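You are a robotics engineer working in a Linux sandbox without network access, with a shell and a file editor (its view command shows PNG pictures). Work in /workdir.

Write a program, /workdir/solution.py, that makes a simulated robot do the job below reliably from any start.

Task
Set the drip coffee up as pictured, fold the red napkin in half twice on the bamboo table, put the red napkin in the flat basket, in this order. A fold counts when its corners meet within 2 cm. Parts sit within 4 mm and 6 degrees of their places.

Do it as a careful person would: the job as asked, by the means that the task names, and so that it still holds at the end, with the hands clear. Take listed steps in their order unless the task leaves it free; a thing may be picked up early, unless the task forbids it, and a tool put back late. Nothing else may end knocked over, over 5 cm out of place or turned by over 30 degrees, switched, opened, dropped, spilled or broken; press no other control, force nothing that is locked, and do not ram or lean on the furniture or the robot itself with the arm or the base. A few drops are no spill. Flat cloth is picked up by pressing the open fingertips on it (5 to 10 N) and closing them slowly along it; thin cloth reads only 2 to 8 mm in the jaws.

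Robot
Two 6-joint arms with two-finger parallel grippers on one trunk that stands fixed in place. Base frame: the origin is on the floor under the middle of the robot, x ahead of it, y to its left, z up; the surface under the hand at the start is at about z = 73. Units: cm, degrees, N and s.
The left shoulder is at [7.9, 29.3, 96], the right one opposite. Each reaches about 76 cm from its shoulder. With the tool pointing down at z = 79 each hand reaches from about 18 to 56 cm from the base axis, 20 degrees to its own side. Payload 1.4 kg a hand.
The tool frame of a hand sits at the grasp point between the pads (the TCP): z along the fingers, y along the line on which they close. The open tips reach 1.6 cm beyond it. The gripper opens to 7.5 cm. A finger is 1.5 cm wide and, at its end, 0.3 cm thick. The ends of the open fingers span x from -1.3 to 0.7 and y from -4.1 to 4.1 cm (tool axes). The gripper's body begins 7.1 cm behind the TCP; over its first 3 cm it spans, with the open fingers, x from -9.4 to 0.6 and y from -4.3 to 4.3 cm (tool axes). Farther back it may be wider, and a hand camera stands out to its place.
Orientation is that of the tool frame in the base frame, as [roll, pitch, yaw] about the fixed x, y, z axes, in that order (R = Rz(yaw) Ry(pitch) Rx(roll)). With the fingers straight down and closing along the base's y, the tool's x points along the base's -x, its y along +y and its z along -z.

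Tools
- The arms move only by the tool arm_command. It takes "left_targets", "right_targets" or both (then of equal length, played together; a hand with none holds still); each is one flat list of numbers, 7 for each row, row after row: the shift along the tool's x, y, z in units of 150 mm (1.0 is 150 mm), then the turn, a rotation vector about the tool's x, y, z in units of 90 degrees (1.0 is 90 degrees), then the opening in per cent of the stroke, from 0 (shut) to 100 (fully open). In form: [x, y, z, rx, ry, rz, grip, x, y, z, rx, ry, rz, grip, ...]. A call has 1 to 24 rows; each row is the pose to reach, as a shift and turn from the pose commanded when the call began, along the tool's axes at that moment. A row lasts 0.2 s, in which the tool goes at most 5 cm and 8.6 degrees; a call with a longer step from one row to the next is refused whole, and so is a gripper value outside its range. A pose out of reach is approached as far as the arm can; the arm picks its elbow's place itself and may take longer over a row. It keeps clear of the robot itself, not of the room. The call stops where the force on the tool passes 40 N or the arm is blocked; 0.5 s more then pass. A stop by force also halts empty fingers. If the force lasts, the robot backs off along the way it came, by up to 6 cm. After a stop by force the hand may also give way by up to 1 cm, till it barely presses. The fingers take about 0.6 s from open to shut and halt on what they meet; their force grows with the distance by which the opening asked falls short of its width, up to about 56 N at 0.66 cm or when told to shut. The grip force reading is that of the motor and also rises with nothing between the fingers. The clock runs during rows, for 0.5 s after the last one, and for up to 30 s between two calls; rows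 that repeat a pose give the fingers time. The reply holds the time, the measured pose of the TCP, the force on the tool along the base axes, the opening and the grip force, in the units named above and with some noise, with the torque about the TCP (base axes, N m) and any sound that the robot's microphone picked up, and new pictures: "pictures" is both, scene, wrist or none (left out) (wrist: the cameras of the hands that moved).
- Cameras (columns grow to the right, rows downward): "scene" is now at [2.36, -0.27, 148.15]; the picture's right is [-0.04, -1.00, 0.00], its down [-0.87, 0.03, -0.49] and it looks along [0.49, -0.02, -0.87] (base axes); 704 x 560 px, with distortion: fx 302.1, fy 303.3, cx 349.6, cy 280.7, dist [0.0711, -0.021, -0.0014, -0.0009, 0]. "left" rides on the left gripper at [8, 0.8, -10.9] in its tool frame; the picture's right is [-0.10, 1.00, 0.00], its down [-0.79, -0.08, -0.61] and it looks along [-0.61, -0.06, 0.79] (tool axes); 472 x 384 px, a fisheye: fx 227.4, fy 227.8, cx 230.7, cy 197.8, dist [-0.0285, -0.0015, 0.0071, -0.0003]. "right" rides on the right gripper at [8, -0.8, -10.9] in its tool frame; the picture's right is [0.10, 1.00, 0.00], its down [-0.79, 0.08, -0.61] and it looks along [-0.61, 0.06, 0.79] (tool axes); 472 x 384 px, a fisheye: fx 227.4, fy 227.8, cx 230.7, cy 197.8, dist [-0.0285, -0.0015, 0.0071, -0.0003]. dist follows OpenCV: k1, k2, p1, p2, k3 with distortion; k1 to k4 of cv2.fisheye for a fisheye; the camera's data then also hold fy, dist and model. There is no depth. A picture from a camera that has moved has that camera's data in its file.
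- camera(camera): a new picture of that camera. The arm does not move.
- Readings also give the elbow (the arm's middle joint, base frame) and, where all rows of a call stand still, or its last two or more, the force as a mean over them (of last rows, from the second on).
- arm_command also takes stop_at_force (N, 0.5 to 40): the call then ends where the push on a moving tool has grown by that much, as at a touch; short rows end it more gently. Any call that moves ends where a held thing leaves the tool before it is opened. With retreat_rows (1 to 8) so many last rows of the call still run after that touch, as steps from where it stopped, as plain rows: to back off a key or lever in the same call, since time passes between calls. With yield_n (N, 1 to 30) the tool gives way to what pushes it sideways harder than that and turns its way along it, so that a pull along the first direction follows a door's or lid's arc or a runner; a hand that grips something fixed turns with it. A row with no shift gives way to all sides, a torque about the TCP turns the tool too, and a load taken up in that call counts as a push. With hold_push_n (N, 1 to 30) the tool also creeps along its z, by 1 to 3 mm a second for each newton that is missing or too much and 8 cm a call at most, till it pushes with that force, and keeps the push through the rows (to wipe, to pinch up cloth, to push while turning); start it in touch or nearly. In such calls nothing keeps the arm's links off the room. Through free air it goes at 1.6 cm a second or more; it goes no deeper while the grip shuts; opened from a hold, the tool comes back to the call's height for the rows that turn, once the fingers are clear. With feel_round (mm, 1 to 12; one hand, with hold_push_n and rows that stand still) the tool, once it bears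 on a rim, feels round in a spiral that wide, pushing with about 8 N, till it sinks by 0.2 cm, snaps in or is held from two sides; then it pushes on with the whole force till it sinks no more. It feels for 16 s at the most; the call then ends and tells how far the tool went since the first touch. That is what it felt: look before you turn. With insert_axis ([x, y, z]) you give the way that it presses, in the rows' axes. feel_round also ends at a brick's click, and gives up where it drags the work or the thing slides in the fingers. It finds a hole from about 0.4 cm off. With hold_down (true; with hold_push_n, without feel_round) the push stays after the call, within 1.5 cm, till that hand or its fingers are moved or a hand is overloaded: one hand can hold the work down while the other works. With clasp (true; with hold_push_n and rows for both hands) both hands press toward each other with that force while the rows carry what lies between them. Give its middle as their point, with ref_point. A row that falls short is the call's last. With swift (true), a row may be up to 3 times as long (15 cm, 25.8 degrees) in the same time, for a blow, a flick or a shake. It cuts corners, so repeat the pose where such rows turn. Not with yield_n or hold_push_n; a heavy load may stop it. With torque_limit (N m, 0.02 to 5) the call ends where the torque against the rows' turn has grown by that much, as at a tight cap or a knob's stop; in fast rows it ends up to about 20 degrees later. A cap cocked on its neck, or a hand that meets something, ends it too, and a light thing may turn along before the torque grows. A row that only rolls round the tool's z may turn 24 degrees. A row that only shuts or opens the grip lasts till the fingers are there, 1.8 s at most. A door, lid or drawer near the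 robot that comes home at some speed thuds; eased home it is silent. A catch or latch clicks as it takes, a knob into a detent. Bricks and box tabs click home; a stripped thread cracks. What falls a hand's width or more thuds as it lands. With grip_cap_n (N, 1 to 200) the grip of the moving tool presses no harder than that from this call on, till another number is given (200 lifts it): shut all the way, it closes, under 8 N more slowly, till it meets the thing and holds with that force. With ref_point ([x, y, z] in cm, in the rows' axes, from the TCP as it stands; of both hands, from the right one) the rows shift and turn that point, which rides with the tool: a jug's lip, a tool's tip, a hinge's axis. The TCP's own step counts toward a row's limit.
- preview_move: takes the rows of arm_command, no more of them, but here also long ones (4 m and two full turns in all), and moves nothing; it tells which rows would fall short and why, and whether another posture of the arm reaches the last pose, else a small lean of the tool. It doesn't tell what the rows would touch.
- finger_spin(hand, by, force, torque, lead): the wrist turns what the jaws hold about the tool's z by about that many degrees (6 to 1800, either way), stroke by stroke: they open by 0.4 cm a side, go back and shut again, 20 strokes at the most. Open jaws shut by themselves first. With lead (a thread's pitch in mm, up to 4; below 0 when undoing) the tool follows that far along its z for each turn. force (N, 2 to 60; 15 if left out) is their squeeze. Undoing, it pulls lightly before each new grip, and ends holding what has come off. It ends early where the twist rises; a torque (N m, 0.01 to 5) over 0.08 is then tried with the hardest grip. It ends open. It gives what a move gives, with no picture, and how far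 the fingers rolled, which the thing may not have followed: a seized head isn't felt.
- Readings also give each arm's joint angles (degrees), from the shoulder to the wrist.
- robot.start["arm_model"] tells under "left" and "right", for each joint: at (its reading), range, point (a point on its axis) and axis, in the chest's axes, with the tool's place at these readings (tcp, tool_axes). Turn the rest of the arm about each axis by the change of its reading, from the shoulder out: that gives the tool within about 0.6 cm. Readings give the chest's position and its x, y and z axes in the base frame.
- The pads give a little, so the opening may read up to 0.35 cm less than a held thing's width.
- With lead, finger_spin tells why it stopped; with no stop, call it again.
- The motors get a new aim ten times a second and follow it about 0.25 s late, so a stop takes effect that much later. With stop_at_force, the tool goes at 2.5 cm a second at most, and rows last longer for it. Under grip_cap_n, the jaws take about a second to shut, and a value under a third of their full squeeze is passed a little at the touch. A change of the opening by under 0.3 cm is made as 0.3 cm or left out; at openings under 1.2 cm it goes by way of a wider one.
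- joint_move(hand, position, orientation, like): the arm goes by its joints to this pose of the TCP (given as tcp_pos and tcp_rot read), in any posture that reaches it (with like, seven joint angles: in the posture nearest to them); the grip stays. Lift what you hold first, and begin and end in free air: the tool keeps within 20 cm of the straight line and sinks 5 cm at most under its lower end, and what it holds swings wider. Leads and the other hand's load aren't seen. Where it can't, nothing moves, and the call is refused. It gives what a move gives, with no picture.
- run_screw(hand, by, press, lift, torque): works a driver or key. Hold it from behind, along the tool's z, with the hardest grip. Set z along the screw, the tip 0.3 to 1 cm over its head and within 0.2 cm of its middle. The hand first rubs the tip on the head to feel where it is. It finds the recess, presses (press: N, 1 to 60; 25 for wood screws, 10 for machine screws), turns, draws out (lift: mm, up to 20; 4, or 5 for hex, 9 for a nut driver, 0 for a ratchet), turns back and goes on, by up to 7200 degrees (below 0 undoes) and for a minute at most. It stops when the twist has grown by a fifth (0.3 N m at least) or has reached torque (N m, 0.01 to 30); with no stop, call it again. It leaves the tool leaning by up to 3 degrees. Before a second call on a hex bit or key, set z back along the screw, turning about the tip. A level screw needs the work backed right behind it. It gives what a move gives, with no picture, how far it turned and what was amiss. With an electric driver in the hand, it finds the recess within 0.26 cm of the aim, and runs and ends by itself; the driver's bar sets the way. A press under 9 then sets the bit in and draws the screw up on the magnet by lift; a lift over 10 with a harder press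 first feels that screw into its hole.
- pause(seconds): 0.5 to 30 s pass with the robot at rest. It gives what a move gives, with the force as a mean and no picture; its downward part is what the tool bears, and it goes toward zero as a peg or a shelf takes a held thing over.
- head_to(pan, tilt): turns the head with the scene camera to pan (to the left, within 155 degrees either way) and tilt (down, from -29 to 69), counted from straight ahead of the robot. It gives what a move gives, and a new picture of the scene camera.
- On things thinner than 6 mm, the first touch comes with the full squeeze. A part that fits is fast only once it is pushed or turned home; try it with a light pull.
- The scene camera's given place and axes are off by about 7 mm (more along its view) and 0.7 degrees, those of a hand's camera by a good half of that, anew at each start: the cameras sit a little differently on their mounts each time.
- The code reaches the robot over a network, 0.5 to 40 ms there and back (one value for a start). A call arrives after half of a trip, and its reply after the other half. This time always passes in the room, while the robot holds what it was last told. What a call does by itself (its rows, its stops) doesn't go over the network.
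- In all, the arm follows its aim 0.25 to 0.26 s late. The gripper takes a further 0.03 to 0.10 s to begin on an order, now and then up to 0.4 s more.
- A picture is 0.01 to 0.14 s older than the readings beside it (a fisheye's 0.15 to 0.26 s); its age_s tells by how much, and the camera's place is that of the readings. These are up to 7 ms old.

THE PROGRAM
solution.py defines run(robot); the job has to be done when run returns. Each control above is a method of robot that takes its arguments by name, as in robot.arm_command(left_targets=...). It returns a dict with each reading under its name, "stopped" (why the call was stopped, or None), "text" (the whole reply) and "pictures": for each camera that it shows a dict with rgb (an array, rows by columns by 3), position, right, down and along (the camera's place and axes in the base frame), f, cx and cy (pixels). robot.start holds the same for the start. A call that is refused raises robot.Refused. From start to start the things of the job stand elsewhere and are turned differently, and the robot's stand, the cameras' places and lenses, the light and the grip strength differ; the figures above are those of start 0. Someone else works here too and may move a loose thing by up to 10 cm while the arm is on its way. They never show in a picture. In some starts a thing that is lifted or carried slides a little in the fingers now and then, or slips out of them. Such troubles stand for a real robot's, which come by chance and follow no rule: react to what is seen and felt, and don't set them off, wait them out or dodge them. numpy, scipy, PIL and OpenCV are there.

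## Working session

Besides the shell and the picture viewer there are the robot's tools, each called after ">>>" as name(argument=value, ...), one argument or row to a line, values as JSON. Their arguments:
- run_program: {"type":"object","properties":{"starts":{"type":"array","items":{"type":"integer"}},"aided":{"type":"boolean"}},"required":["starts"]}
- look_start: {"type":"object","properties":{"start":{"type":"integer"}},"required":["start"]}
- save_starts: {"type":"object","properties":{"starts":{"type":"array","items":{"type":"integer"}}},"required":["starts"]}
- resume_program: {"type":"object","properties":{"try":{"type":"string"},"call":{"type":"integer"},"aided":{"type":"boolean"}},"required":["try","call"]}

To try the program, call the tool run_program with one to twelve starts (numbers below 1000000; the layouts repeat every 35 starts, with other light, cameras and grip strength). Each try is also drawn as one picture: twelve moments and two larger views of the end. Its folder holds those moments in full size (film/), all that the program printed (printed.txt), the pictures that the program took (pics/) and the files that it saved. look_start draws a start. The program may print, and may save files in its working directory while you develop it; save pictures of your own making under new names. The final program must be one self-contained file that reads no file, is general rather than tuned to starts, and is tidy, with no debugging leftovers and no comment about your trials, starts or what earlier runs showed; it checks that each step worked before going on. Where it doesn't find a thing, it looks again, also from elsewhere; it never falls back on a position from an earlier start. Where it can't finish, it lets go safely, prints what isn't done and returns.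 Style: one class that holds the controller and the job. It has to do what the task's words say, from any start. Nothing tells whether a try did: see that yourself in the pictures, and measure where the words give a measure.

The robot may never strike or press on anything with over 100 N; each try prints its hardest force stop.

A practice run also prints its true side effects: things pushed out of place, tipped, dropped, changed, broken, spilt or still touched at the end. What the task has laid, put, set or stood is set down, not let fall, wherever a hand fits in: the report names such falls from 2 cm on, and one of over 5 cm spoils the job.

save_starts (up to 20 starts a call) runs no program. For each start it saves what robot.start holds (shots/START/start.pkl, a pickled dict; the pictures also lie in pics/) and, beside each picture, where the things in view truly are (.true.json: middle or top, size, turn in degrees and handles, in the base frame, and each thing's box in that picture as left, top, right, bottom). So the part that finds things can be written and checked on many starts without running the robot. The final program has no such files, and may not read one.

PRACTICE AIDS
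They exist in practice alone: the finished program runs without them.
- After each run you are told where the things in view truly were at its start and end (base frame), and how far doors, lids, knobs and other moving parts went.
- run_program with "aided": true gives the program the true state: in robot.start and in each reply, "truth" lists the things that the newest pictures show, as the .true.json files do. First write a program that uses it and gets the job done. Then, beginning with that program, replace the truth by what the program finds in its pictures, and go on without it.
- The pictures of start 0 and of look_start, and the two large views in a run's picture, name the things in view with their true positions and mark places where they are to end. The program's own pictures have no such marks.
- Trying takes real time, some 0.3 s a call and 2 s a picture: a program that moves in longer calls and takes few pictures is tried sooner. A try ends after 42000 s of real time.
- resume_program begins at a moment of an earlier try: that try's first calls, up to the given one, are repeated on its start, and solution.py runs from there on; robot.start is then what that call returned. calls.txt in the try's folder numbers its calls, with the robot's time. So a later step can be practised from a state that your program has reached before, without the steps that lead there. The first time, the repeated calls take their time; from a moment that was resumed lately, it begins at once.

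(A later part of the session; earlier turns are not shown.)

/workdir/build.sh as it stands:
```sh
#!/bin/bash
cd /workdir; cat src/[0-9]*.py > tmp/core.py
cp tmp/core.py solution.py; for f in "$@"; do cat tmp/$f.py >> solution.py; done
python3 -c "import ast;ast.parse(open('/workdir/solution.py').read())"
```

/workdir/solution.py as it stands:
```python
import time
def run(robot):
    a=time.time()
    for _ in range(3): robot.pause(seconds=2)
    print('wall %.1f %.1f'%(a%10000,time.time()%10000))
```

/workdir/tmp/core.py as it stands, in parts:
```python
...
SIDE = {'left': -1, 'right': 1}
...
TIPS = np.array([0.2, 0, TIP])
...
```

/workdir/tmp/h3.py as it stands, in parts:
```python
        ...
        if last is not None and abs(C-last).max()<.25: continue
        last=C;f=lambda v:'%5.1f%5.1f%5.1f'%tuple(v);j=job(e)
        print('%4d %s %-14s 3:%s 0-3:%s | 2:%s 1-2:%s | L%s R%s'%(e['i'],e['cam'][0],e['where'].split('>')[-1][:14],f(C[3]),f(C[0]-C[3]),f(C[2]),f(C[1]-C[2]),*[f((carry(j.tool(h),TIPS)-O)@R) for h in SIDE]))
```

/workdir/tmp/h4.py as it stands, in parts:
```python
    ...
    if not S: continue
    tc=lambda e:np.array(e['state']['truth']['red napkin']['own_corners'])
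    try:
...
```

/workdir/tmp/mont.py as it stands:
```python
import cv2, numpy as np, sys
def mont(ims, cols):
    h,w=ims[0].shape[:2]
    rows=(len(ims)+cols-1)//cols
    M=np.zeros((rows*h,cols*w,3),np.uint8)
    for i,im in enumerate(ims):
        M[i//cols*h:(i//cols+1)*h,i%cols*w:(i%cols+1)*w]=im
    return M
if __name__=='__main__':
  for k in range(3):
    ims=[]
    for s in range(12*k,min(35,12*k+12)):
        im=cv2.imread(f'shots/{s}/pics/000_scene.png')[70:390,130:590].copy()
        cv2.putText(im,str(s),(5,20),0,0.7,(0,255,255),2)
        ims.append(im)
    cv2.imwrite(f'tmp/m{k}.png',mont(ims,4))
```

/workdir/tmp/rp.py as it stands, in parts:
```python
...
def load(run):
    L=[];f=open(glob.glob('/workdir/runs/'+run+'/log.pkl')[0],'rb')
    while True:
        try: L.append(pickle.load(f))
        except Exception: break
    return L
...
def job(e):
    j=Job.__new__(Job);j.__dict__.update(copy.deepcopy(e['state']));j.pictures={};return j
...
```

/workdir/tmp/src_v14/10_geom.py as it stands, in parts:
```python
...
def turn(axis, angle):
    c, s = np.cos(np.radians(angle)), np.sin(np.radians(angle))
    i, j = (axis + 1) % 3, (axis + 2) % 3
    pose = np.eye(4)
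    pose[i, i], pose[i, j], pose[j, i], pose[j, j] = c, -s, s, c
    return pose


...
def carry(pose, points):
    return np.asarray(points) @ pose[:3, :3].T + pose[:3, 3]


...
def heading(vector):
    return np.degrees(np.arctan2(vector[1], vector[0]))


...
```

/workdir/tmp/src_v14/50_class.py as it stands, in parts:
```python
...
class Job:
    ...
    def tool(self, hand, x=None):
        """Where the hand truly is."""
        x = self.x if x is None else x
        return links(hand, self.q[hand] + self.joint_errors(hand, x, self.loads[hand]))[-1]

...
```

```bash
cd /workdir; ./build.sh dbg vars x2; ls runs | grep -E '^(018|022|023|027)' | tr '\n' ' '; echo; cat tmp/70_tent_v5.txt | head -150; for d in runs/027* runs/023* runs/018*; do echo $d; grep -E '^>>' $d/out.txt | head -3; grep -c second $d/out.txt; done 2>/dev/null | paste -sd' ' | fold -w 200
```

```text
018_start76 018_start77 018_start78 018_start93 018_start96 018_start99 022_start216 022_start219 022_start222 022_start227 022_start233 022_start243 023_start251 023_start254 023_start257 023_start261 023_start262 023_start268 023_start278 027_start286 027_start289 027_start292 027_start296 027_start303 027_start313 027_start321 

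    # ------------------------------------------------------------ the napkin

    def find_napkin(self):
        """Finds the napkin's corners and the table's edge in the last picture of the scene."""
        picture, eye = self.pictures['scene'], self.eye('scene')
        spots = cloth_spots(picture, eye)
        if len(spots) * PITCH ** 2 < 100:
            raise RuntimeError('not found: napkin')
        self.corners, frame = cloth_corners(spots)
        self.edge = table_edge(picture, eye, frame[1, 3])
        return spots

    def find_open_napkin(self):
        spots = self.find_napkin()
        for quarter in range(4):
            yaw = heading(self.corners[2:].sum(0) - self.corners[:2].sum(0)) + 90 * quarter
            self.put('napkin', shift(*spots[:, :2].mean(0), TABLE) @ turn(2, yaw), [0.5, 0.5, 0.02, 0.1, 0.1, 2])
            if self.see('scene', 'napkin'):
                self.corners = np.roll(carry(self.pose('napkin'), CORNERS), quarter, 0)
                return
        del self.anchor['napkin']

    def spot_hem(self, hand, frame, height):
        """Corrects a frame on the middle of a hand's hem, with x along it, by the hand's last picture.

        The middle lies where a white stripe of the check ends and a red one begins.
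        """
        picture, eye = self.pictures[hand], self.eye(hand)
        spots = carry(invert(frame), cloth_spots(picture, eye)) * [1, SIDE[hand], 1]
        spots = spots[(abs(spots[:, :2]) < [1.5, 4]).all(1)]
        if len(spots) < 30:
            return frame
        frame = frame @ shift(y=SIDE[hand] * np.quantile(spots[:, 1], 0.02))
        x, y = (v.ravel() for v in np.meshgrid(np.arange(-2 * CHECK, 2 * CHECK, 0.1), np.arange(0.6, 3.5, 0.2)))
        pixels = project(picture, carry(invert(eye) @ frame, np.column_stack([x, SIDE[hand] * y, 0 * x + height])))
        red, clear = sample(picture['planes'], pixels)[:, 2], sample(picture['clear'], pixels) > 0.9
        waves = np.column_stack([np.cos(2 * np.pi * x / CHECK), np.sin(2 * np.pi * x / CHECK), 0 * x + 1])
        stripe = heading(np.linalg.lstsq(waves[clear], red[clear], rcond=None)[0]) / 360
        return frame @ shift(((stripe - np.sign(frame[:3, 0] @ self.reddest) / 4 + 0.5) % 1 - 0.5) * CHECK)

    def spot_corner(self, hand, frame, height):
        """Corrects a frame on a corner, with x pointing out of the cloth, by the hand's last picture."""
        spots = carry(invert(frame), cloth_spots(self.pictures[hand], self.eye(hand)))
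        spots = spots[norm(spots[:, :2], axis=1) < 4]
        return frame @ shift(*spots[np.argmax(spots[:, 0]), :2]) if len(spots) else frame

    def lead(self, *aims, **options):
        """Moves the hands' fingertips through spots, each hand tilted as its reach and the other hand ask."""
        ways = {hand: [] for hand in aims[0]}
        for aim in aims:
            tools, tilts, _ = ease(aim, self.poses(), self.tilts)
            self.tilts.update(tilts)
            for hand, way in ways.items():
                way.append(self.reading_for(hand, tools[hand]))
        if not self.glide(ways, **options):
            raise RuntimeError('the arms did not get to where they were sent')
        return tools

    def press(self, hands, gap, force):
        """Presses open fingers on the table, and rolls each hand until both of its fingers bear alike."""
        rolls = dict.fromkeys(hands, 0.0)
        for tries in range(V['levels']):
            rows = {}
            for hand, roll in rolls.items():
                tips = shift(*carry(self.aim[hand], TIPS)) @ turn(2, heading(self.aim[hand][:2, 1]))
                rows[hand] = [(tips @ turn(1, roll) @ invert(tips) @ self.aim[hand], gap)] * 7
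            self.play(rows, hold_push_n=force, grip_cap_n=200)
            for hand in hands:
                tool, push = self.tool(hand), np.array(self.reading[hand + '_force'])
                moment = self.reading[hand + '_moment'] - np.cross(tool[:3, :3] @ TIPS / 100, push)
                rolls[hand] = np.clip(V['gain'] * moment @ np.cross([0, 0, 1], tool[:3, 1]), -2.5, 2.5)
            self.levelled(rolls)
            if tries and max(map(abs, rolls.values())) < 0.6:
                break
        self.play({hand: [(self.aim[hand], gap)] for hand in hands}, look=True, hold_push_n=force)

    def levelled(self, rolls):
        pass

    def pinch(self, frames, offsets, facings, spot, gap, force, height, holding=None):
        """Gathers cloth between the fingers, at offsets from frames that spot corrects, and lifts it a little.

        holding is the spot and yaw of the other hand, which makes room.
        """
        def aim(hand, z, swing=0.0):
            return carry(frames[hand], [*offsets[hand], z]), heading(frames[hand][:2, 0]) + 90 * facings[hand] + swing

        def over(hand, z):
            return tips_pose(*aim(hand, z, tilts[hand][0]), tilts[hand][1], V['roll'] * facings[hand])

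        guesses = {other: (0, 45, 0) for other in holding or ()}
        tools, tilts, _ = ease({**(holding or {}), **{hand: aim(hand, 0) for hand in frames}}, self.poses(), guesses, frames, gap=gap)
        self.tilts.update(tilts)
        for other in holding or ():
            self.go(other, tools[other], speed=1.5)
        for hand in frames:
            self.travel(hand, shift(y=-3 * SIDE[hand]) @ over(hand, 9), gap=gap, look=True)
        for z in (height + 4, height + 1):
            frames = {hand: spot(hand, frame, height) for hand, frame in frames.items()}
            self.glide({hand: [self.reading_for(hand, over(hand, z))] for hand in frames}, speed=2.0, look=True)
        self.anchor.pop('napkin', None)
        frames = {hand: spot(hand, frame, height) for hand, frame in frames.items()}
        for hand, _ in itertools.product(frames, range(2)):
            if norm((over(hand, 0) - self.tool(hand))[:2, 3]) > 0.15:
                self.nudge(hand, over(hand, height + 0.7))
        self.press(frames, gap, force)
        self.pressed(frames, offsets, spot, height)
        for _ in range(7):
            gaps = {hand: self.reading[hand + '_finger_gap'] for hand in frames}
            closing = min(max(gaps.values()), V['stage'])
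            steps = [*np.linspace(0, closing, int(closing / 0.35) + 2)[1:], closing, closing, closing]
            last = max(gaps.values()) < V['stage'] + 1
            steps = np.array(steps) * (max(gaps.values()) / closing if last else 1)
            if self.play({hand: [(self.aim[hand], max(gaps[hand] - step, 0)) for step in steps] for hand in frames},
                         look=True, hold_push_n=force) and last:
                break
        self.glide({hand: [shift(z=3) @ self.aim[hand]] for hand in frames}, gap=0, speed=1.2, look=True)
        for hand in frames:
            self.settle(hand)
        if min(self.reading[hand + '_finger_gap'] for hand in frames) < 0.07:
            raise RuntimeError('the fingers did not catch the napkin')
        return {hand: aim(hand, 3) for hand in frames}

    def pressed(self, *args):
        pass

    def lay(self, aims, hang, drag, low):
        """Lays hanging cloth down so that it trails flat behind the hands, and lets go. aims(x, z) places the hands."""
        self.lead(aims(-hang - drag - 2, hang + 1.5), speed=2.0, look=True)
        self.lead(aims(-hang - drag + 3, hang - 2), aims(-drag - 3, 3 + low), speed=1.2, look=True)
        tools = self.lead(aims(-1, low + 0.5), aims(0, low), speed=1.2, look=True)
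        self.glide({hand: [self.aim[hand]] for hand in tools}, gap=V['open'], rest=4, look=True)
        self.lead(aims(V['wipe'], low + 0.2), speed=1.2, look=True)
        self.lead(aims(V['wipe'], 8), speed=2.0, look=True)

    def hoist(self, held, facings, site, gap, low):
        """Lifts the napkin by a line across it until both halves hang, and lays them down together."""
        start, width = side_frame(held['left'][0], held['right'][0]), norm(held['left'][0] - held['right'][0]) + V['taut']
        hang = SQUARE / 2 - gap / 2 + 0.5
        self.lead(line_aims(start, 0, 5, width, facings), line_aims(start, 0, hang + 2.5, width, facings), speed=1.5, look=True)
        end = site @ shift(-hang - V['drag'] - 2)
        self.lead(*(line_aims(blend(start, end, share), 0, hang + 2.5, width, facings) for share in (1 / 3, 2 / 3)), speed=2.0)
        self.lay(lambda x, z: line_aims(site, x, z, width, facings), hang, V['drag'], low)
        return start

    def hem_frames(self):
        line = side_frame(self.corners[[0, 3]].mean(0), self.corners[1:3].mean(0))
        return {hand: flat_frame(self.corners[pair].mean(0), heading(line[:2, 0])) for hand, pair in (('left', [0, 3]), ('right', [1, 2]))}

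runs/027_start286 40 runs/027_start289 >> imeError('the fingers did not catch the napkin') 16 runs/027_start292 >> imeError('the fingers did not catch the napkin') 1 runs/027_start296 >> ms did not ge
t to where they were sent') 1 runs/027_start303 42 runs/027_start313 >> imeError('the fingers did not catch the napkin') 1 runs/027_start321 >> ms did not get to where they were sent') 28 runs/023_sta
rt251 >> imeError('the fingers did not catch the napkin') 1 runs/023_start254 >> ms did not get to where they were sent') 1 runs/023_start257 >> imeError('the fingers did not catch the napkin') 1 runs
/023_start261 >> ms did not get to where they were sent') 1 runs/023_start262 >> ms did not get to where they were sent') 1 runs/023_start268 >> ms did not get to where they were sent') 1 runs/023_sta
rt278 >> ms did not get to where they were sent') 1 runs/018_start76 >> imeError('the fingers did not catch the napkin') 1 runs/018_start77 >> imeError('the fingers did not catch the napkin') 1 runs/0
18_start78 16 runs/018_start93 >> imeError('the fingers did not catch the napkin') 1 runs/018_start96 >> imeError('the fingers did not catch the napkin') 1 runs/018_start99 15
```

```bash
cd /workdir; sed -n 150,220p tmp/70_tent_v5.txt; for k in 286 303; do grep -E 'NAP|second' runs/027_start$k/out.txt | grep -A1 second | grep -v '^--' | cut -c1-170 | tail -48; echo; done; cat tmp/ov.py
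```

```text
    def first_fold(self):
        self.survey()
        self.find_open_napkin()
        self.tilts, self.reddest, facings = {}, self.pose('napkin')[:3, :2] @ [1, -1], {'left': 1, 'right': 1}
        offsets = {hand: (0, SIDE[hand] * V['inset1']) for hand in SIDE}
        held = self.pinch(self.hem_frames(), offsets, facings, self.spot_hem, V['gap1'], V['force1'], 0.15)
        site = strip_site(self.poses(), self.edge)
        start = self.hoist(held, facings, site, V['gap1'], V['low1'])
        self.reddest = site[:3, :3] @ start[:3, :3].T @ self.reddest

    def second_fold(self):
        self.survey()
        self.find_napkin()
        self.tilts, facings, held, frames = {}, {'left': -1, 'right': 1}, {}, self.hem_frames()
        for hand in V['order']:
            offsets = {hand: (0, SIDE[hand] * V['inset2'][hand])}
            held |= self.pinch({hand: frames[hand]}, offsets, facings, self.spot_hem, V['gap2'], V['force2'], 0.4 + 0.8 * (hand == 'right'), dict(held))
        self.hoist(held, facings, side_frame(held['left'][0], held['right'][0]) @ shift(V['ahead']), V['gap2'], V['low2'])

    def stow(self):
        def aims(frame, x, z):
            return {'right': (carry(frame, [x, 0, z]), heading(frame[:2, 0]) + 90)}

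        self.survey()
        self.find_napkin()
        self.tilts, deep, gap = {}, V['deep3'], V['gap3']
        start, basket = flat_frame(self.corners[2], inward(self.corners, 2) + 180), self.pose('basket')
        self.pinch({'right': start}, {'right': (gap / 2 - deep, 0)}, {'right': 1}, self.spot_corner, gap, V['force3'], 1.5)
        end = basket @ turn(2, -90 * round(heading(basket[:2, 0]) / 90) - 45) @ shift(10.5 - deep)
        hang = 21 - deep
        self.lead(aims(start, -deep - 1, 7), aims(start, -deep - 5, hang + 5), speed=1.5, look=True)
        self.lead(aims(end, -hang - 2, hang + 5), speed=2.0, look=True)
        self.lay(lambda x, z: aims(end, x, z), hang, 0, 1.8)
        self.survey()
    NAP 32 r [58.3 16.1  0.1] [28.  13.5  0.1] [29.8 15.9  0.1] [59.8 13.   0.1] 0.5
#42 t102 w572 second_fold>pinch>press r 1 [44.57  2.86 74.61] lag [0. 0. 0.] F [-2.2, -2.7, 9.7] gap 5.98 0.1 
    NAP 33 r [58.7 15.8  0.1] [29.4 11.2  0.1] [30.4 14.3  0.1] [59.7 12.7  0.1] 0.44
#43 t113 w705 second_fold>pinch r 21 [45.5   4.09 74.59] lag [0. 0. 0.] F [-1.1, -2.1, 11.1] gap 0.23 53.0 
    NAP 34 r [58.5 15.8  0.1] [29.4 11.3  0.1] [30.3 14.3  0.1] [59.5 12.6  0.1] 0.44
#44 t115 w730 second_fold>pinch r 7 [45.29  3.86 74.72] lag [-0.2  -0.25 -2.86] F [-0.2, -0.1, 1.2] gap 0.23 53.4 
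#46 t118 w760 second_fold>pinch r 9 [44.35  1.42 77.03] lag [-0.12 -0.03 -0.32] F [0.8, 0.0, -0.4] gap 0.23 53.0 
    NAP 35 l [54.  15.6  0.1] [29.9 11.8  0.1] [31.3 14.6  0.1] [55.6 12.7  0.1] 0.39
#48 t125 w808 second_fold>pinch>travel l 26 [45.21 17.49 83.84] lag [0.15 0.14 0.22] F [-0.3, 0.2, 0.1] gap 6.03 0.0 
    NAP 36 l [54.  15.6  0.1] [29.9 11.8  0.1] [31.3 14.6  0.1] [55.6 12.7  0.1] 0.39
#49 t126 w823 second_fold>pinch l 7 [45.13 14.31 79.16] lag [0.07 0.16 0.13] F [-0.7, -0.7, 0.3] gap 6.03 0.0 
    NAP 37 l [54.  15.6  0.1] [30.  11.8  0.1] [31.4 14.6  0.1] [55.6 12.7  0.1] 0.39
#50 t128 w836 second_fold>pinch l 6 [45.17 14.25 76.21] lag [0.16 0.09 0.2 ] F [0.0, 0.4, 0.6] gap 6.03 0.0 
#51 t129 w842 second_fold>pinch>nudge l 1 [44.98 14.23 75.54] lag [0.14 0.14 0.04] F [-0.5, 1.1, 1.3] gap 6.03 0.0 
#52 t131 w857 second_fold>pinch>press l 7 [44.99 14.04 74.94] lag [0. 0. 0.] F [-0.5, 1.7, 8.4] gap 6.03 0.4 
#53 t133 w876 second_fold>pinch>press l 7 [45.05 13.99 74.94] lag [0. 0. 0.] F [-4.0, 2.4, 10.3] gap 5.98 0.1 
#54 t135 w892 second_fold>pinch>press l 7 [45.   14.01 74.94] lag [0. 0. 0.] F [0.2, 0.9, 11.4] gap 6.03 0.0 
#55 t137 w906 second_fold>pinch>press l 7 [45.06 13.98 74.9 ] lag [0. 0. 0.] F [-2.8, 2.2, 10.6] gap 5.98 0.2 
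    NAP 38 l [53.9 15.6  0.1] [30.1 11.8  0.1] [31.7 14.6  0.1] [55.6 12.7  0.1] 0.39
#56 t138 w913 second_fold>pinch>press l 1 [45.07 13.99 74.89] lag [0. 0. 0.] F [-4.8, 0.6, 10.5] gap 5.98 0.0 
    NAP 39 l [50.9 16.9  0.1] [33.3 14.1  0.1] [35.4 16.3  0.1] [54.2 13.7  0.1] 0.35
#57 t148 w1021 second_fold>pinch l 21 [45.47 13.62 74.89] lag [0. 0. 0.] F [-2.2, 1.2, 11.9] gap 0.23 28.0 
    NAP 40 l [50.  17.4  0.1] [32.6 13.7  0.1] [34.6 16.1  0.1] [53.4 14.3  0.1] 0.35
#58 t150 w1051 second_fold>pinch l 7 [44.79 13.79 75.12] lag [-0.71  0.13 -2.72] F [1.4, 0.5, -0.3] gap 0.23 28.0 
    NAP 41 l [43.  16.2  7.4] [39.4 14.9  5.9] [42.8 16.2  5.7] [41.8 13.6  4.7] 0.12
#60 t154 w1117 second_fold>hoist>lead l 16 [45.17 14.22 89.03] lag [-0.27  0.   -0.44] F [0.2, 0.0, -0.5] gap 0.23 27.8 
#60 t154 w1117 second_fold>hoist>lead r 16 [44.68  1.08 89.15] lag [ 0.17 -0.06 -0.36] F [0.2, 0.6, -0.5] gap 0.23 53.1 
#61 t157 w1146 second_fold>hoist>lead l 10 [34.43 14.85 89.66] lag [ 0.13  0.02 -0.1 ] F [0.6, -0.9, 0.2] gap 0.23 27.6 
#61 t157 w1146 second_fold>hoist>lead r 10 [33.63  1.91 89.39] lag [ 0.03  0.04 -0.13] F [-1.3, -1.6, -0.5] gap 0.23 53.1 
    NAP 43 l [26.3 17.   7.1] [22.5 15.9  5.9] [26.  17.2  5.5] [25.1 14.7  4.5] 0.12
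#62 t159 w1168 second_fold>hoist>lay>lead l 7 [28.8  15.09 88.65] lag [-0.02 -0.   -0.06] F [-0.4, -0.5, -0.2] gap 0.23 27.4 
#62 t159 w1168 second_fold>hoist>lay>lead r 7 [28.33  2.19 88.43] lag [ 0.1   0.06 -0.09] F [0.9, 0.3, -0.2] gap 0.23 53.0 
    NAP 45 l [38.  17.7  1.2] [31.  16.1  0.1] [32.2 17.6  0.1] [32.6 14.1  0.1] 0.22
#63 t164 w1227 second_fold>hoist>lay>lead l 20 [40.19 14.48 79.14] lag [-0.24  0.03  0.06] F [-0.4, -0.1, -0.1] gap 0.23 27.7 
#63 t164 w1227 second_fold>hoist>lay>lead r 20 [39.68  1.99 79.22] lag [-0.09  0.18  0.25] F [-1.7, -0.9, 0.2] gap 0.23 52.6 
    NAP 47 l [44.2 16.6  2.8] [34.5 14.7  0.2] [36.2 16.7  0.1] [35.2 13.   0.1] 0.23
#64 t167 w1283 second_fold>hoist>lay>lead l 15 [46.49 14.11 76.31] lag [-0.09 -0.12  0.21] F [-0.5, 0.3, 0.6] gap 0.23 27.7 
#64 t167 w1283 second_fold>hoist>lay>lead r 15 [46.11  1.2  76.08] lag [ 0.1  -0.01  0.25] F [-1.9, 0.2, 1.2] gap 0.23 53.2 
    NAP 49 l [44.4 16.7  2.5] [34.2 14.8  0.2] [35.9 16.8  0.1] [35.1 13.1  0.1] 0.24
#65 t169 w1298 second_fold>hoist>lay l 4 [46.51 14.13 76.31] lag [-0.06 -0.07  0.21] F [0.7, 0.5, -0.1] gap 3.04 0.0 
#65 t169 w1298 second_fold>hoist>lay r 4 [46.08  1.18 76.04] lag [ 0.06 -0.03  0.21] F [-0.5, -0.1, -0.1] gap 3.04 0.1 
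    NAP 51 l [44.8 16.8  2.5] [34.3 13.9  0.2] [35.9 16.1  0.1] [35.3 12.6  0.1] 0.27
#66 t171 w1315 second_fold>hoist>lay>lead l 7 [49.99 13.71 76.49] lag [ 0.04 -0.04  0.18] F [-0.5, -0.8, -0.2] gap 3.04 0.1 
#66 t171 w1315 second_fold>hoist>lay>lead r 7 [49.18  1.07 76.12] lag [-0.16  0.02  0.09] F [-0.4, -0.3, 0.1] gap 3.04 0.0 
    NAP 53 l [44.8 16.8  2.5] [34.3 13.9  0.2] [35.8 16.1  0.1] [35.3 12.6  0.1] 0.28
#67 t173 w1331 second_fold>hoist>lay>lead l 8 [49.84 13.91 82.11] lag [-0.18  0.01 -0.44] F [0.0, 0.0, -0.2] gap 3.04 0.0 
#67 t173 w1331 second_fold>hoist>lay>lead r 8 [49.11  1.03 81.76] lag [-0.24 -0.01 -0.54] F [0.2, 0.2, 0.3] gap 3.04 0.2 
    NAP 55 s [44.8 16.8  2.5] [34.3 13.9  0.2] [35.8 16.1  0.1] [35.3 12.6  0.1] 0.28

#43 t109 w607 second_fold>pinch>press r 1 [48.11  3.33 74.72] lag [0. 0. 0.] F [-1.0, -1.7, 7.6] gap 5.98 0.1 
#44 t116 w657 second_fold>pinch r 21 [48.65  3.96 74.9 ] lag [0. 0. 0.] F [0.6, 0.6, 1.3] gap 0.72 0.8 stopped in row 16 (right hand): the held thing left the tool; the c
#45 t117 w681 second_fold>pinch r 6 [48.85  4.18 75.03] lag [0. 0. 0.] F [0.6, -0.1, -0.1] gap 0.32 3.6 stopped in row 2 (right hand): the held thing left the tool; the c
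    NAP 33 r [63.4 16.6  0.2] [34.4 11.7  0.2] [33.9 11.4  0.1] [63.4 15.2  0.1] 0.47
#46 t121 w739 second_fold>pinch r 4 [49.46  5.02 74.76] lag [0. 0. 0.] F [-0.4, -1.3, 6.5] gap 0.22 55.6 
    NAP 34 r [63.2 16.3  0.2] [34.1 12.   0.2] [33.7 11.8  0.1] [63.2 14.9  0.1] 0.47
#47 t123 w765 second_fold>pinch r 7 [49.02  4.74 75.  ] lag [-0.46 -0.28 -2.77] F [-0.2, 0.8, -0.3] gap 0.22 56.0 
#49 t127 w795 second_fold>pinch r 10 [47.68  1.99 77.05] lag [-0.18 -0.06 -0.44] F [-1.2, -0.7, -0.3] gap 0.22 56.6 
    NAP 35 l [58.4 15.3  0.2] [34.7 12.1  0.2] [34.2 12.   0.1] [58.6 14.   0.1] 0.41
#51 t133 w835 second_fold>pinch>travel l 27 [47.21 18.24 83.86] lag [0.22 0.09 0.29] F [-0.4, -0.5, 0.0] gap 6.01 0.2 
    NAP 36 l [58.4 15.3  0.2] [35.2 12.1  0.2] [34.2 12.   0.1] [58.6 14.   0.1] 0.41
#52 t135 w850 second_fold>pinch l 8 [46.95 13.62 79.22] lag [0.16 0.07 0.28] F [0.1, 0.4, 0.2] gap 6.01 0.1 
    NAP 37 l [58.1 15.3  0.2] [36.  11.9  0.2] [34.7 11.7  0.1] [58.4 14.   0.1] 0.41
#53 t137 w865 second_fold>pinch l 6 [47.31 13.41 76.53] lag [0.48 0.07 0.62] F [0.2, -0.8, 0.5] gap 6.01 0.0 
#54 t139 w875 second_fold>pinch>nudge l 4 [46.77 12.89 75.79] lag [0.32 0.05 0.35] F [-1.5, 0.5, 1.6] gap 6.01 0.0 
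#55 t139 w880 second_fold>pinch>nudge l 1 [46.87 12.85 75.69] lag [0.26 0.02 0.38] F [-1.1, 1.5, 0.9] gap 6.01 0.1 
#56 t141 w898 second_fold>pinch>press l 7 [47.22 12.33 74.89] lag [0. 0. 0.] F [-2.1, 1.0, 4.1] gap 5.98 0.1 
#57 t143 w917 second_fold>pinch>press l 7 [47.48 12.2  74.77] lag [0. 0. 0.] F [-0.7, 1.2, 7.5] gap 5.98 0.0 
    NAP 38 l [58.5 14.6  0.2] [36.1 11.8  0.2] [34.8 11.7  0.1] [58.8 13.3  0.1] 0.4
#58 t144 w926 second_fold>pinch>press l 1 [47.48 12.2  74.78] lag [0. 0. 0.] F [0.2, 1.0, 6.3] gap 5.98 0.1 
    NAP 39 l [55.4 15.7  0.1] [40.4 14.2  0.2] [38.9 14.3  0.1] [56.9 14.2  0.1] 0.36
#59 t150 w986 second_fold>pinch l 21 [47.99 11.87 74.73] lag [0. 0. 0.] F [-1.6, 2.6, 7.8] gap 0.29 55.8 
    NAP 40 l [54.3 16.2  0.1] [39.2 13.9  0.2] [38.  14.2  0.1] [56.2 14.6  0.1] 0.37
#60 t152 w1011 second_fold>pinch l 7 [47.2  12.19 75.15] lag [-0.79  0.33 -2.6 ] F [0.9, 1.4, -0.1] gap 0.29 55.9 
    NAP 41 l [47.7 14.1  7.6] [46.3 13.8  6.3] [45.9 14.6  4.7] [46.9 11.3  5.9] 0.13
#61 t156 w1075 second_fold>hoist>lead l 19 [46.32 12.85 89.41] lag [-0.33 -0.43 -0.01] F [-0.1, -0.6, -1.3] gap 0.29 56.3 
#61 t156 w1075 second_fold>hoist>lead r 19 [47.79  1.91 89.52] lag [-0.06  0.13 -0.1 ] F [-0.5, -0.2, -1.0] gap 0.22 56.0 
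#62 t159 w1110 second_fold>hoist>lead l 10 [35.95 12.21 89.85] lag [-0.28 -0.27  0.24] F [-0.8, 1.2, -1.3] gap 0.29 55.7 
#62 t159 w1110 second_fold>hoist>lead r 10 [37.19  1.21 89.68] lag [0.16 0.2  0.05] F [0.5, 1.2, -0.2] gap 0.22 56.3 
    NAP 43 l [32.  13.4  6.8] [30.4 13.1  5.5] [30.  13.8  3.9] [31.1 10.6  5.1] 0.13
#63 t161 w1135 second_fold>hoist>lay>lead l 7 [30.41 11.86 88.68] lag [-0.18 -0.31  0.34] F [0.4, 0.6, -0.7] gap 0.29 55.9 
#63 t161 w1135 second_fold>hoist>lay>lead r 7 [31.73  0.75 88.73] lag [0.08 0.15 0.11] F [0.7, 1.0, 0.3] gap 0.22 55.7 
    NAP 45 l [40.6 13.4  0. ] [37.  14.3  0.2] [35.6 15.   0.1] [37.6  8.3  0.1] 0.22
#64 t166 w1190 second_fold>hoist>lay>lead l 20 [42.06 12.26 79.33] lag [-0.23 -0.44  0.42] F [-0.1, 0.1, -0.1] gap 0.29 56.0 
#64 t166 w1190 second_fold>hoist>lay>lead r 20 [43.21  1.76 79.2 ] lag [0.05 0.1  0.23] F [-0.1, -0.4, 0.3] gap 0.22 55.6 
    NAP 47 l [43.6 13.4  0.1] [40.9 14.2  0.2] [39.3 14.6  0.1] [41.6  8.   0.1] 0.23
#65 t170 w1250 second_fold>hoist>lay>lead l 16 [47.74 12.9  76.01] lag [-0.46 -0.6   0.12] F [1.5, -0.6, -0.5] gap 0.29 56.2 
#65 t170 w1250 second_fold>hoist>lay>lead r 16 [49.5   2.61 76.5 ] lag [0.13 0.41 0.47] F [-1.2, -1.1, -0.3] gap 0.22 55.9 
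    NAP 49 l [43.6 13.5  0.1] [40.7 14.2  0.2] [39.  14.5  0.1] [41.5  8.1  0.1] 0.25
#66 t171 w1273 second_fold>hoist>lay l 4 [47.72 12.89 75.97] lag [-0.46 -0.62  0.09] F [0.0, -0.1, -0.8] gap 2.95 0.1 
#66 t171 w1273 second_fold>hoist>lay r 4 [49.46  2.54 76.38] lag [0.09 0.34 0.34] F [0.5, 0.6, 0.6] gap 3.02 0.0 
    NAP 51 l [43.5 13.2  0.1] [40.  12.9  0.2] [38.4 12.8  0.1] [42.1  7.7  0. ] 0.28
#67 t174 w1302 second_fold>hoist>lay>lead l 10 [53.27 13.12 76.81] lag [-0.08 -0.62  0.67] F [-0.6, -0.2, -0.2] gap 2.95 0.0 
#67 t174 w1302 second_fold>hoist>lay>lead r 10 [54.32  2.26 76.4 ] lag [0.06 0.09 0.34] F [-1.1, -0.1, 0.7] gap 3.02 0.0 
    NAP 53 l [43.5 13.2  0.1] [40.  12.9  0.2] [38.4 12.8  0.1] [42.1  7.7  0. ] 0.28
#68 t176 w1315 second_fold>hoist>lay>lead l 8 [53.21 13.22 82.59] lag [-0.26 -0.39  0.03] F [-0.6, -0.2, -0.4] gap 2.95 0.0 
#68 t176 w1315 second_fold>hoist>lay>lead r 8 [54.08  2.01 81.9 ] lag [-0.19 -0.09 -0.48] F [0.5, -0.1, -0.5] gap 3.02 0.0 
    NAP 55 s [43.5 13.2  0.1] [40.  12.9  0.2] [38.4 12.8  0.1] [42.1  7.7  0. ] 0.28

# ov.py run cols scale obs... : raw crops (wrist turned upright; scene cropped round the napkin)
from rp import *
L=load(sys.argv[1]);sc=float(sys.argv[3]);ims=[]
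for a in sys.argv[4:]:
    e=L[int(a)];p=pic(e);im=p['rgb'][...,::-1]
    if e['cam']=='scene':
        u=project(p,carry(invert(camera_pose(p)),e['state']['truth']['red napkin']['centre']))
        im=cv2.resize(cv2.getRectSubPix(np.ascontiguousarray(im),(140,90),tuple(u)),(280,180),interpolation=cv2.INTER_CUBIC)
    else: im=im[70:250,90:370][::-1,::-1]
    im=cv2.resize(im,None,fx=sc,fy=sc,interpolation=cv2.INTER_CUBIC);cv2.putText(im,a+e['cam'][0],(3,14),0,.5,(0,255,255),1);ims.append(im)
cv2.imwrite('/workdir/tmp/a.png',mont(ims,int(sys.argv[2])))
```

```bash
cd /workdir/tmp; cat > h5.py <<'E'
# time series through the end of fold 1 in the final strip's frame (u along, v left), origin corner 2 at the end
from rp import *
for r in sys.argv[1:]:
    L=load(r.replace('_','_start'));i1=max(i for i,e in enumerate(L) if e['where'].startswith('first'))+1
    C=np.array(L[i1]['state']['truth']['red napkin']['own_corners']);R=turn(2,heading(C[3]-C[2]))[:3,:3];O=C[2]*[1,1,0]+[0,0,73];print(r)
    for e in L[i1-15:i1+1]:
        if e['cam']=='left': continue
        C=(np.array(e['state']['truth']['red napkin']['own_corners'])-O)@R
        f=lambda v:'%5.1f%5.1f%5.1f'%tuple(v);j=job(e);T={h:(carry(j.tool(h),TIPS)-O)@R for h in SIDE}
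        print('%4d %-8s 3:%s 2:%s | 0:%s 1:%s | L%s R%s'%(e['i'],e['where'].split('>')[-1][:8],f(C[3]),f(C[2]),f(C[0]),f(C[1]),f(T['left']),f(T['right'])),np.round([*j.tilts['left'],*j.tilts['right']]).astype(int))
E
python3 h5.py 038_799 038_796 038_786 038_783 038_773; for k in 799 796 786 783 773; do grep -m2 '@ pressed' ../runs/038_start$k/out.txt; done
```

```text
038_799
 130 lead     3:  5.1 18.9  2.9 2:  1.3-10.6  2.9 | 0:  4.9 16.3 29.5 1:  2.1-10.7 29.5 | L  5.7 16.9 29.5 R  2.7 -9.6 29.7 [-1  7 -9  0 16 -3]
 132 lead     3: 29.5  4.5  3.5 2: -0.4  2.9  2.3 | 0: 26.1  2.2 29.7 1: -0.6  2.1 29.2 | L 26.9  4.0 29.5 R  0.3  2.4 29.6 [ -1  24 -17  -2  14  17]
 134 lead     3: 30.2 -0.2  0.1 2: -0.1  0.4  0.1 | 0: 26.6-16.4 10.5 1:  0.2-16.9 10.5 | L 28.1-14.9 10.5 R  1.2-16.2 10.7 [ -2  32 -11   1  15   0]
 136 lead     3: 30.2 -0.1  0.1 2: -0.1  0.1  0.1 | 0: 28.5-11.4  6.7 1:  1.9-11.0  6.3 | L 29.8 -9.8  6.7 R  2.7-10.2  6.6 [-1 27 -7  0 13  0]
 138 lead     3: 30.2 -0.1  0.1 2: -0.1  0.1  0.1 | 0: 28.6 -6.2  3.4 1:  1.9 -6.0  3.1 | L 29.7 -4.6  3.4 R  2.5 -5.1  3.4 [-9 22  0 -1  8  0]
 140 lead     3: 30.2 -0.0  0.1 2:  0.0  0.1  0.1 | 0: 28.3 -3.2  1.5 1:  1.8 -2.8  1.8 | L 29.4 -1.5  1.5 R  2.4 -1.9  2.2 [-9 21  0 -1  6  0]
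 142 open_tow 3: 30.2 -0.0  0.1 2:  0.0  0.0  0.1 | 0: 29.5 -3.2  0.2 1:  2.0 -0.3  0.9 | L 28.9 -0.6  1.6 R  2.7 -1.0  2.2 [-9 18  0 -1  8  0]
 144 rise     3: 30.2 -0.0  0.1 2:  0.0  0.0  0.1 | 0: 29.5 -3.2  0.2 1:  2.2  0.3  0.5 | L 29.0 -0.5  7.4 R  2.5 -1.2  7.6 [-9 18  0 -1  8  0]
 145 survey   3: 30.2 -0.0  0.1 2:  0.0  0.0  0.1 | 0: 29.5 -3.2  0.2 1:  2.2  0.3  0.5 | L -1.5 31.3 25.4 R-11.6-49.9 25.3 [ 0 10  0  0 10  0]
038_796
 113 lead     3: 11.8 17.5  3.9 2:  4.6-11.6  2.3 | 0: 10.0 15.0 29.2 1:  4.2-10.5 31.8 | L  9.2 15.5 29.7 R  5.5-11.4 29.7 [-1  7 -8 -1 17 -4]
 115 lead     3: 29.9  3.8  3.0 2:  0.1  2.3  2.2 | 0: 27.8  2.4 28.9 1:  1.7  1.2 31.5 | L 28.1  3.5 29.7 R  2.2  1.2 29.8 [ -2  31 -15  -1  12  17]
 117 lead     3: 30.3 -0.4  0.1 2: -0.1  0.2  0.1 | 0: 28.3-16.8  9.5 1:  2.3-17.6 13.2 | L 29.1-15.8 10.0 R  2.8-17.5 11.0 [ -5  37 -15   0  13   2]
 119 lead     3: 30.3 -0.1  0.1 2:  0.0  0.0  0.1 | 0: 28.7-12.4  6.4 1:  2.8-11.5  8.8 | L 29.5-11.4  6.6 R  3.3-11.2  6.7 [ -4  29 -10   0  18   2]
 121 lead     3: 30.3  0.0  0.1 2:  0.0  0.0  0.1 | 0: 28.5 -7.1  3.3 1:  2.8 -6.1  5.3 | L 29.0 -6.3  3.4 R  3.0 -5.9  3.4 [-16  24   0   3  13   0]
 123 lead     3: 30.3  0.0  0.1 2:  0.0  0.0  0.1 | 0: 28.0 -3.9  1.5 1:  2.7 -2.9  4.1 | L 28.4 -3.0  1.6 R  2.8 -2.7  2.3 [-17  20   0   3  11   0]
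 125 open_tow 3: 30.3  0.0  0.1 2:  0.0  0.0  0.1 | 0: 29.8 -0.1  1.2 1:  2.1 -0.3  1.8 | L 28.0 -2.1  1.7 R  3.0 -2.1  2.1 [-17  18   0   3  12   0]
 127 rise     3: 30.3  0.0  0.1 2:  0.0  0.0  0.1 | 0: 29.8 -0.1  1.2 1:  2.2 -0.5  2.0 | L 28.3 -2.1  7.6 R  2.8 -2.2  7.6 [-17  18   0   3  12   0]
 128 survey   3: 30.3  0.0  0.1 2:  0.0  0.0  0.1 | 0: 29.8 -0.1  1.2 1:  2.2 -0.5  2.0 | L -2.4 32.2 25.4 R-12.2-49.1 25.4 [ 0 10  0  0 10  0]
038_786
  89 lead     3: 12.5  7.6  2.8 2:  6.5-20.2  3.8 | 0: 15.7  9.5 28.5 1:  5.9-18.2 29.6 | L 15.0  7.5 29.5 R  7.4-18.0 29.4 [ -1   7 -15  -1  26 -12]
  91 lead     3: 30.1  1.0  2.0 2: -0.1  2.6  2.7 | 0: 31.3  0.5 29.8 1:  1.4  1.6 30.1 | L 29.0  0.6 29.3 R  3.3  0.9 30.1 [ -3  52 -13   5  33  17]
  93 lead     3: 30.3 -0.5  0.1 2:  0.0  0.1  0.1 | 0: 30.5-18.9 11.1 1:  0.9-16.8 11.5 | L 28.2-18.8 10.2 R  2.8-17.2 11.4 [-10  59 -21  -1  16   7]
  95 lead     3: 30.3 -0.5  0.1 2:  0.0  0.1  0.1 | 0: 30.9-13.6  6.4 1:  1.1-11.4  7.1 | L 28.4-13.7  5.9 R  3.1-11.9  7.0 [ -7  48 -19   0  17  11]
  97 lead     3: 30.3 -0.5  0.1 2:  0.0  0.1  0.1 | 0: 30.6 -8.2  3.8 1:  0.8 -6.0  3.6 | L 29.2 -6.8  4.0 R  2.8 -6.4  3.7 [-22  40   0   8  30   0]
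  99 lead     3: 30.3 -0.4  0.1 2:  0.0  0.1  0.1 | 0: 31.3 -5.5  1.6 1:  1.5 -3.1  2.7 | L 29.7 -4.2  1.5 R  3.5 -3.3  2.8 [-22  42   0   9  30   0]
 101 open_tow 3: 30.2  0.0  0.1 2:  0.0  0.0  0.1 | 0: 31.2 -1.9  0.7 1:  1.5 -0.8  0.8 | L 29.7 -2.4  1.5 R  3.6 -2.8  1.9 [-21  39   0  11  30   0]
 103 rise     3: 30.2  0.0  0.1 2:  0.0  0.0  0.1 | 0: 31.2 -1.9  0.7 1:  1.6 -0.3  0.5 | L 29.9 -2.5  7.5 R  3.4 -2.9  7.1 [-21  39   0  11  30   0]
 104 survey   3: 30.2  0.0  0.1 2:  0.0  0.0  0.1 | 0: 31.2 -1.9  0.7 1:  1.6 -0.3  0.5 | L -9.2 33.0 25.4 R-26.3-47.0 25.4 [ 0 10  0  0 10  0]
038_783
  90 lead     3: 12.4 17.1  3.0 2:  9.0-11.5  3.0 | 0: 14.5 18.5 29.3 1:  8.6-10.7 29.8 | L 14.4 16.5 29.6 R  9.3 -9.5 29.2 [ -1  13  -8  -3  43 -13]
  92 lead     3: 31.7  3.4  2.8 2:  1.6  1.3  2.8 | 0: 32.5  3.4 30.3 1:  2.8  1.5 29.7 | L 30.7  3.4 29.5 R  4.3  2.2 29.5 [ -2  42 -13  10  41  32]
  94 lead     3: 30.4  0.5  0.1 2:  0.2 -1.1  0.1 | 0: 32.7-16.0 10.9 1:  3.4-16.6 11.6 | L 30.8-15.9 10.3 R  4.5-16.0 10.6 [ -4  37 -15  -1  15  13]
  96 lead     3: 30.4  0.3  0.1 2:  0.1 -1.0  0.1 | 0: 31.3-12.5  6.8 1:  2.2-12.7  7.9 | L 29.4-12.5  6.5 R  3.2-12.2  6.9 [ -1  28 -11   0  16  10]
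  98 lead     3: 30.4  0.2  0.1 2:  0.1 -0.6  0.1 | 0: 30.6 -6.9  3.1 1:  1.5 -7.3  4.3 | L 28.8 -6.7  3.0 R  2.6 -6.8  3.5 [-10  27   0   8  24   0]
 100 lead     3: 30.3  0.0  0.1 2:  0.0  0.0  0.1 | 0: 30.6 -3.9  2.0 1:  1.4 -4.0  3.1 | L 28.6 -3.7  1.7 R  2.3 -3.4  2.4 [-9 31  0 17 25  0]
 102 open_tow 3: 30.3  0.0  0.1 2:  0.0  0.0  0.1 | 0: 30.0 -0.8  0.2 1:  0.6 -2.4  0.6 | L 28.2 -2.7  1.7 R  2.5 -2.4  2.3 [-7 29  0 16 26  0]
 104 rise     3: 30.3  0.0  0.1 2:  0.0  0.0  0.1 | 0: 30.0 -0.8  0.2 1:  0.6 -2.4  0.6 | L 28.1 -2.7  7.4 R  2.5 -2.4  8.0 [-7 29  0 16 26  0]
 105 survey   3: 30.3  0.0  0.1 2:  0.0  0.0  0.1 | 0: 30.0 -0.8  0.2 1:  0.6 -2.4  0.6 | L -7.4 20.8 25.4 R-20.1-60.1 25.3 [ 0 11  0  0 11  0]
038_773
 105 lead     3:  9.6 16.8  3.0 2:  8.0-10.6  1.9 | 0: 11.3 18.4 28.9 1:  7.4-11.3 29.4 | L 11.3 15.8 29.6 R  7.4-11.0 29.4 [ -1   9  -9  -2  29 -12]
 107 lead     3: 30.1  3.3  2.7 2: -0.0  1.9  2.1 | 0: 30.5  2.7 30.4 1:  0.6  1.1 29.6 | L 28.1  2.2 29.7 R  1.4  0.8 29.7 [ -5  43 -12   6  29  19]
 109 lead     3: 30.2 -0.2  0.1 2:  0.0  0.1  0.1 | 0: 31.1-16.4 11.1 1:  1.2-17.0 11.3 | L 28.3-17.4 10.4 R  1.7-17.4 11.1 [ -6  44 -19   0  17   6]
 111 lead     3: 30.3 -0.0  0.1 2:  0.0  0.0  0.1 | 0: 31.1-12.1  7.4 1:  1.4-11.7  6.7 | L 28.4-13.1  6.8 R  1.9-12.1  6.6 [ -3  36 -16   0  23   7]
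 113 lead     3: 30.3 -0.0  0.1 2:  0.0  0.0  0.1 | 0: 30.8 -7.7  3.8 1:  1.3 -6.4  3.3 | L 28.1 -8.0  3.3 R  1.8 -6.7  3.4 [-16  33   0   2  29   0]
 115 lead     3: 30.3 -0.0  0.1 2:  0.0  0.0  0.1 | 0: 30.7 -4.3  2.7 1:  1.2 -3.3  2.1 | L 28.0 -4.9  2.2 R  1.7 -3.7  2.2 [-9 30  0  4 26  0]
 117 open_tow 3: 30.3 -0.0  0.1 2:  0.0  0.0  0.1 | 0: 30.6 -0.8  0.5 1:  1.0 -1.3  0.4 | L 27.8 -3.7  1.6 R  1.6 -2.7  2.1 [-9 30  0  4 26  0]
 119 rise     3: 30.3 -0.0  0.1 2:  0.0  0.0  0.1 | 0: 30.6 -0.8  0.5 1:  1.0 -1.3  0.4 | L 27.9 -3.7  7.5 R  1.4 -2.8  7.6 [-9 30  0  4 26  0]
 120 survey   3: 30.3 -0.0  0.1 2:  0.0  0.0  0.1 | 0: 30.6 -0.8  0.5 1:  1.0 -1.3  0.4 | L -8.2 29.3 25.4 R-20.8-51.7 25.4 [ 0 10  0  0 10  0]
@ pressed l obs 124 miss [-0.08 -0.04] z -0.05 roll 0.8 [-24.86  -0.48   0.  ]
@ pressed r obs 124 miss [0.06 0.13] z 0.23 roll 0.8 [-24.01   0.57   0.  ]
@ pressed l obs 107 miss [0.11 0.08] z 0.07 roll 7.9 [-6.58 10.54  0.  ]
@ pressed r obs 107 miss [0.09 0.02] z -0.29 roll 11.7 [-1.93 12.16  0.  ]
@ pressed l obs 83 miss [-0.07 -0.07] z 0.03 roll 1.8 [ 0.04 20.97  0.  ]
@ pressed r obs 83 miss [-0.01 -0.16] z 0.05 roll 0.8 [ 0.04 20.98  0.  ]
@ pressed l obs 84 miss [ 0.02 -0.13] z 0.16 roll 1.0 [ 0.03 20.97  0.  ]
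@ pressed r obs 84 miss [-0.07  0.06] z 0.04 roll 1.3 [ 0.03 20.98  0.  ]
@ pressed l obs 99 miss [-0.01  0.03] z 0.06 roll 1.1 [ 0.07 20.99  0.  ]
@ pressed r obs 99 miss [-0.04 -0.  ] z 0.03 roll 1.2 [ 0.07 20.96  0.  ]
```

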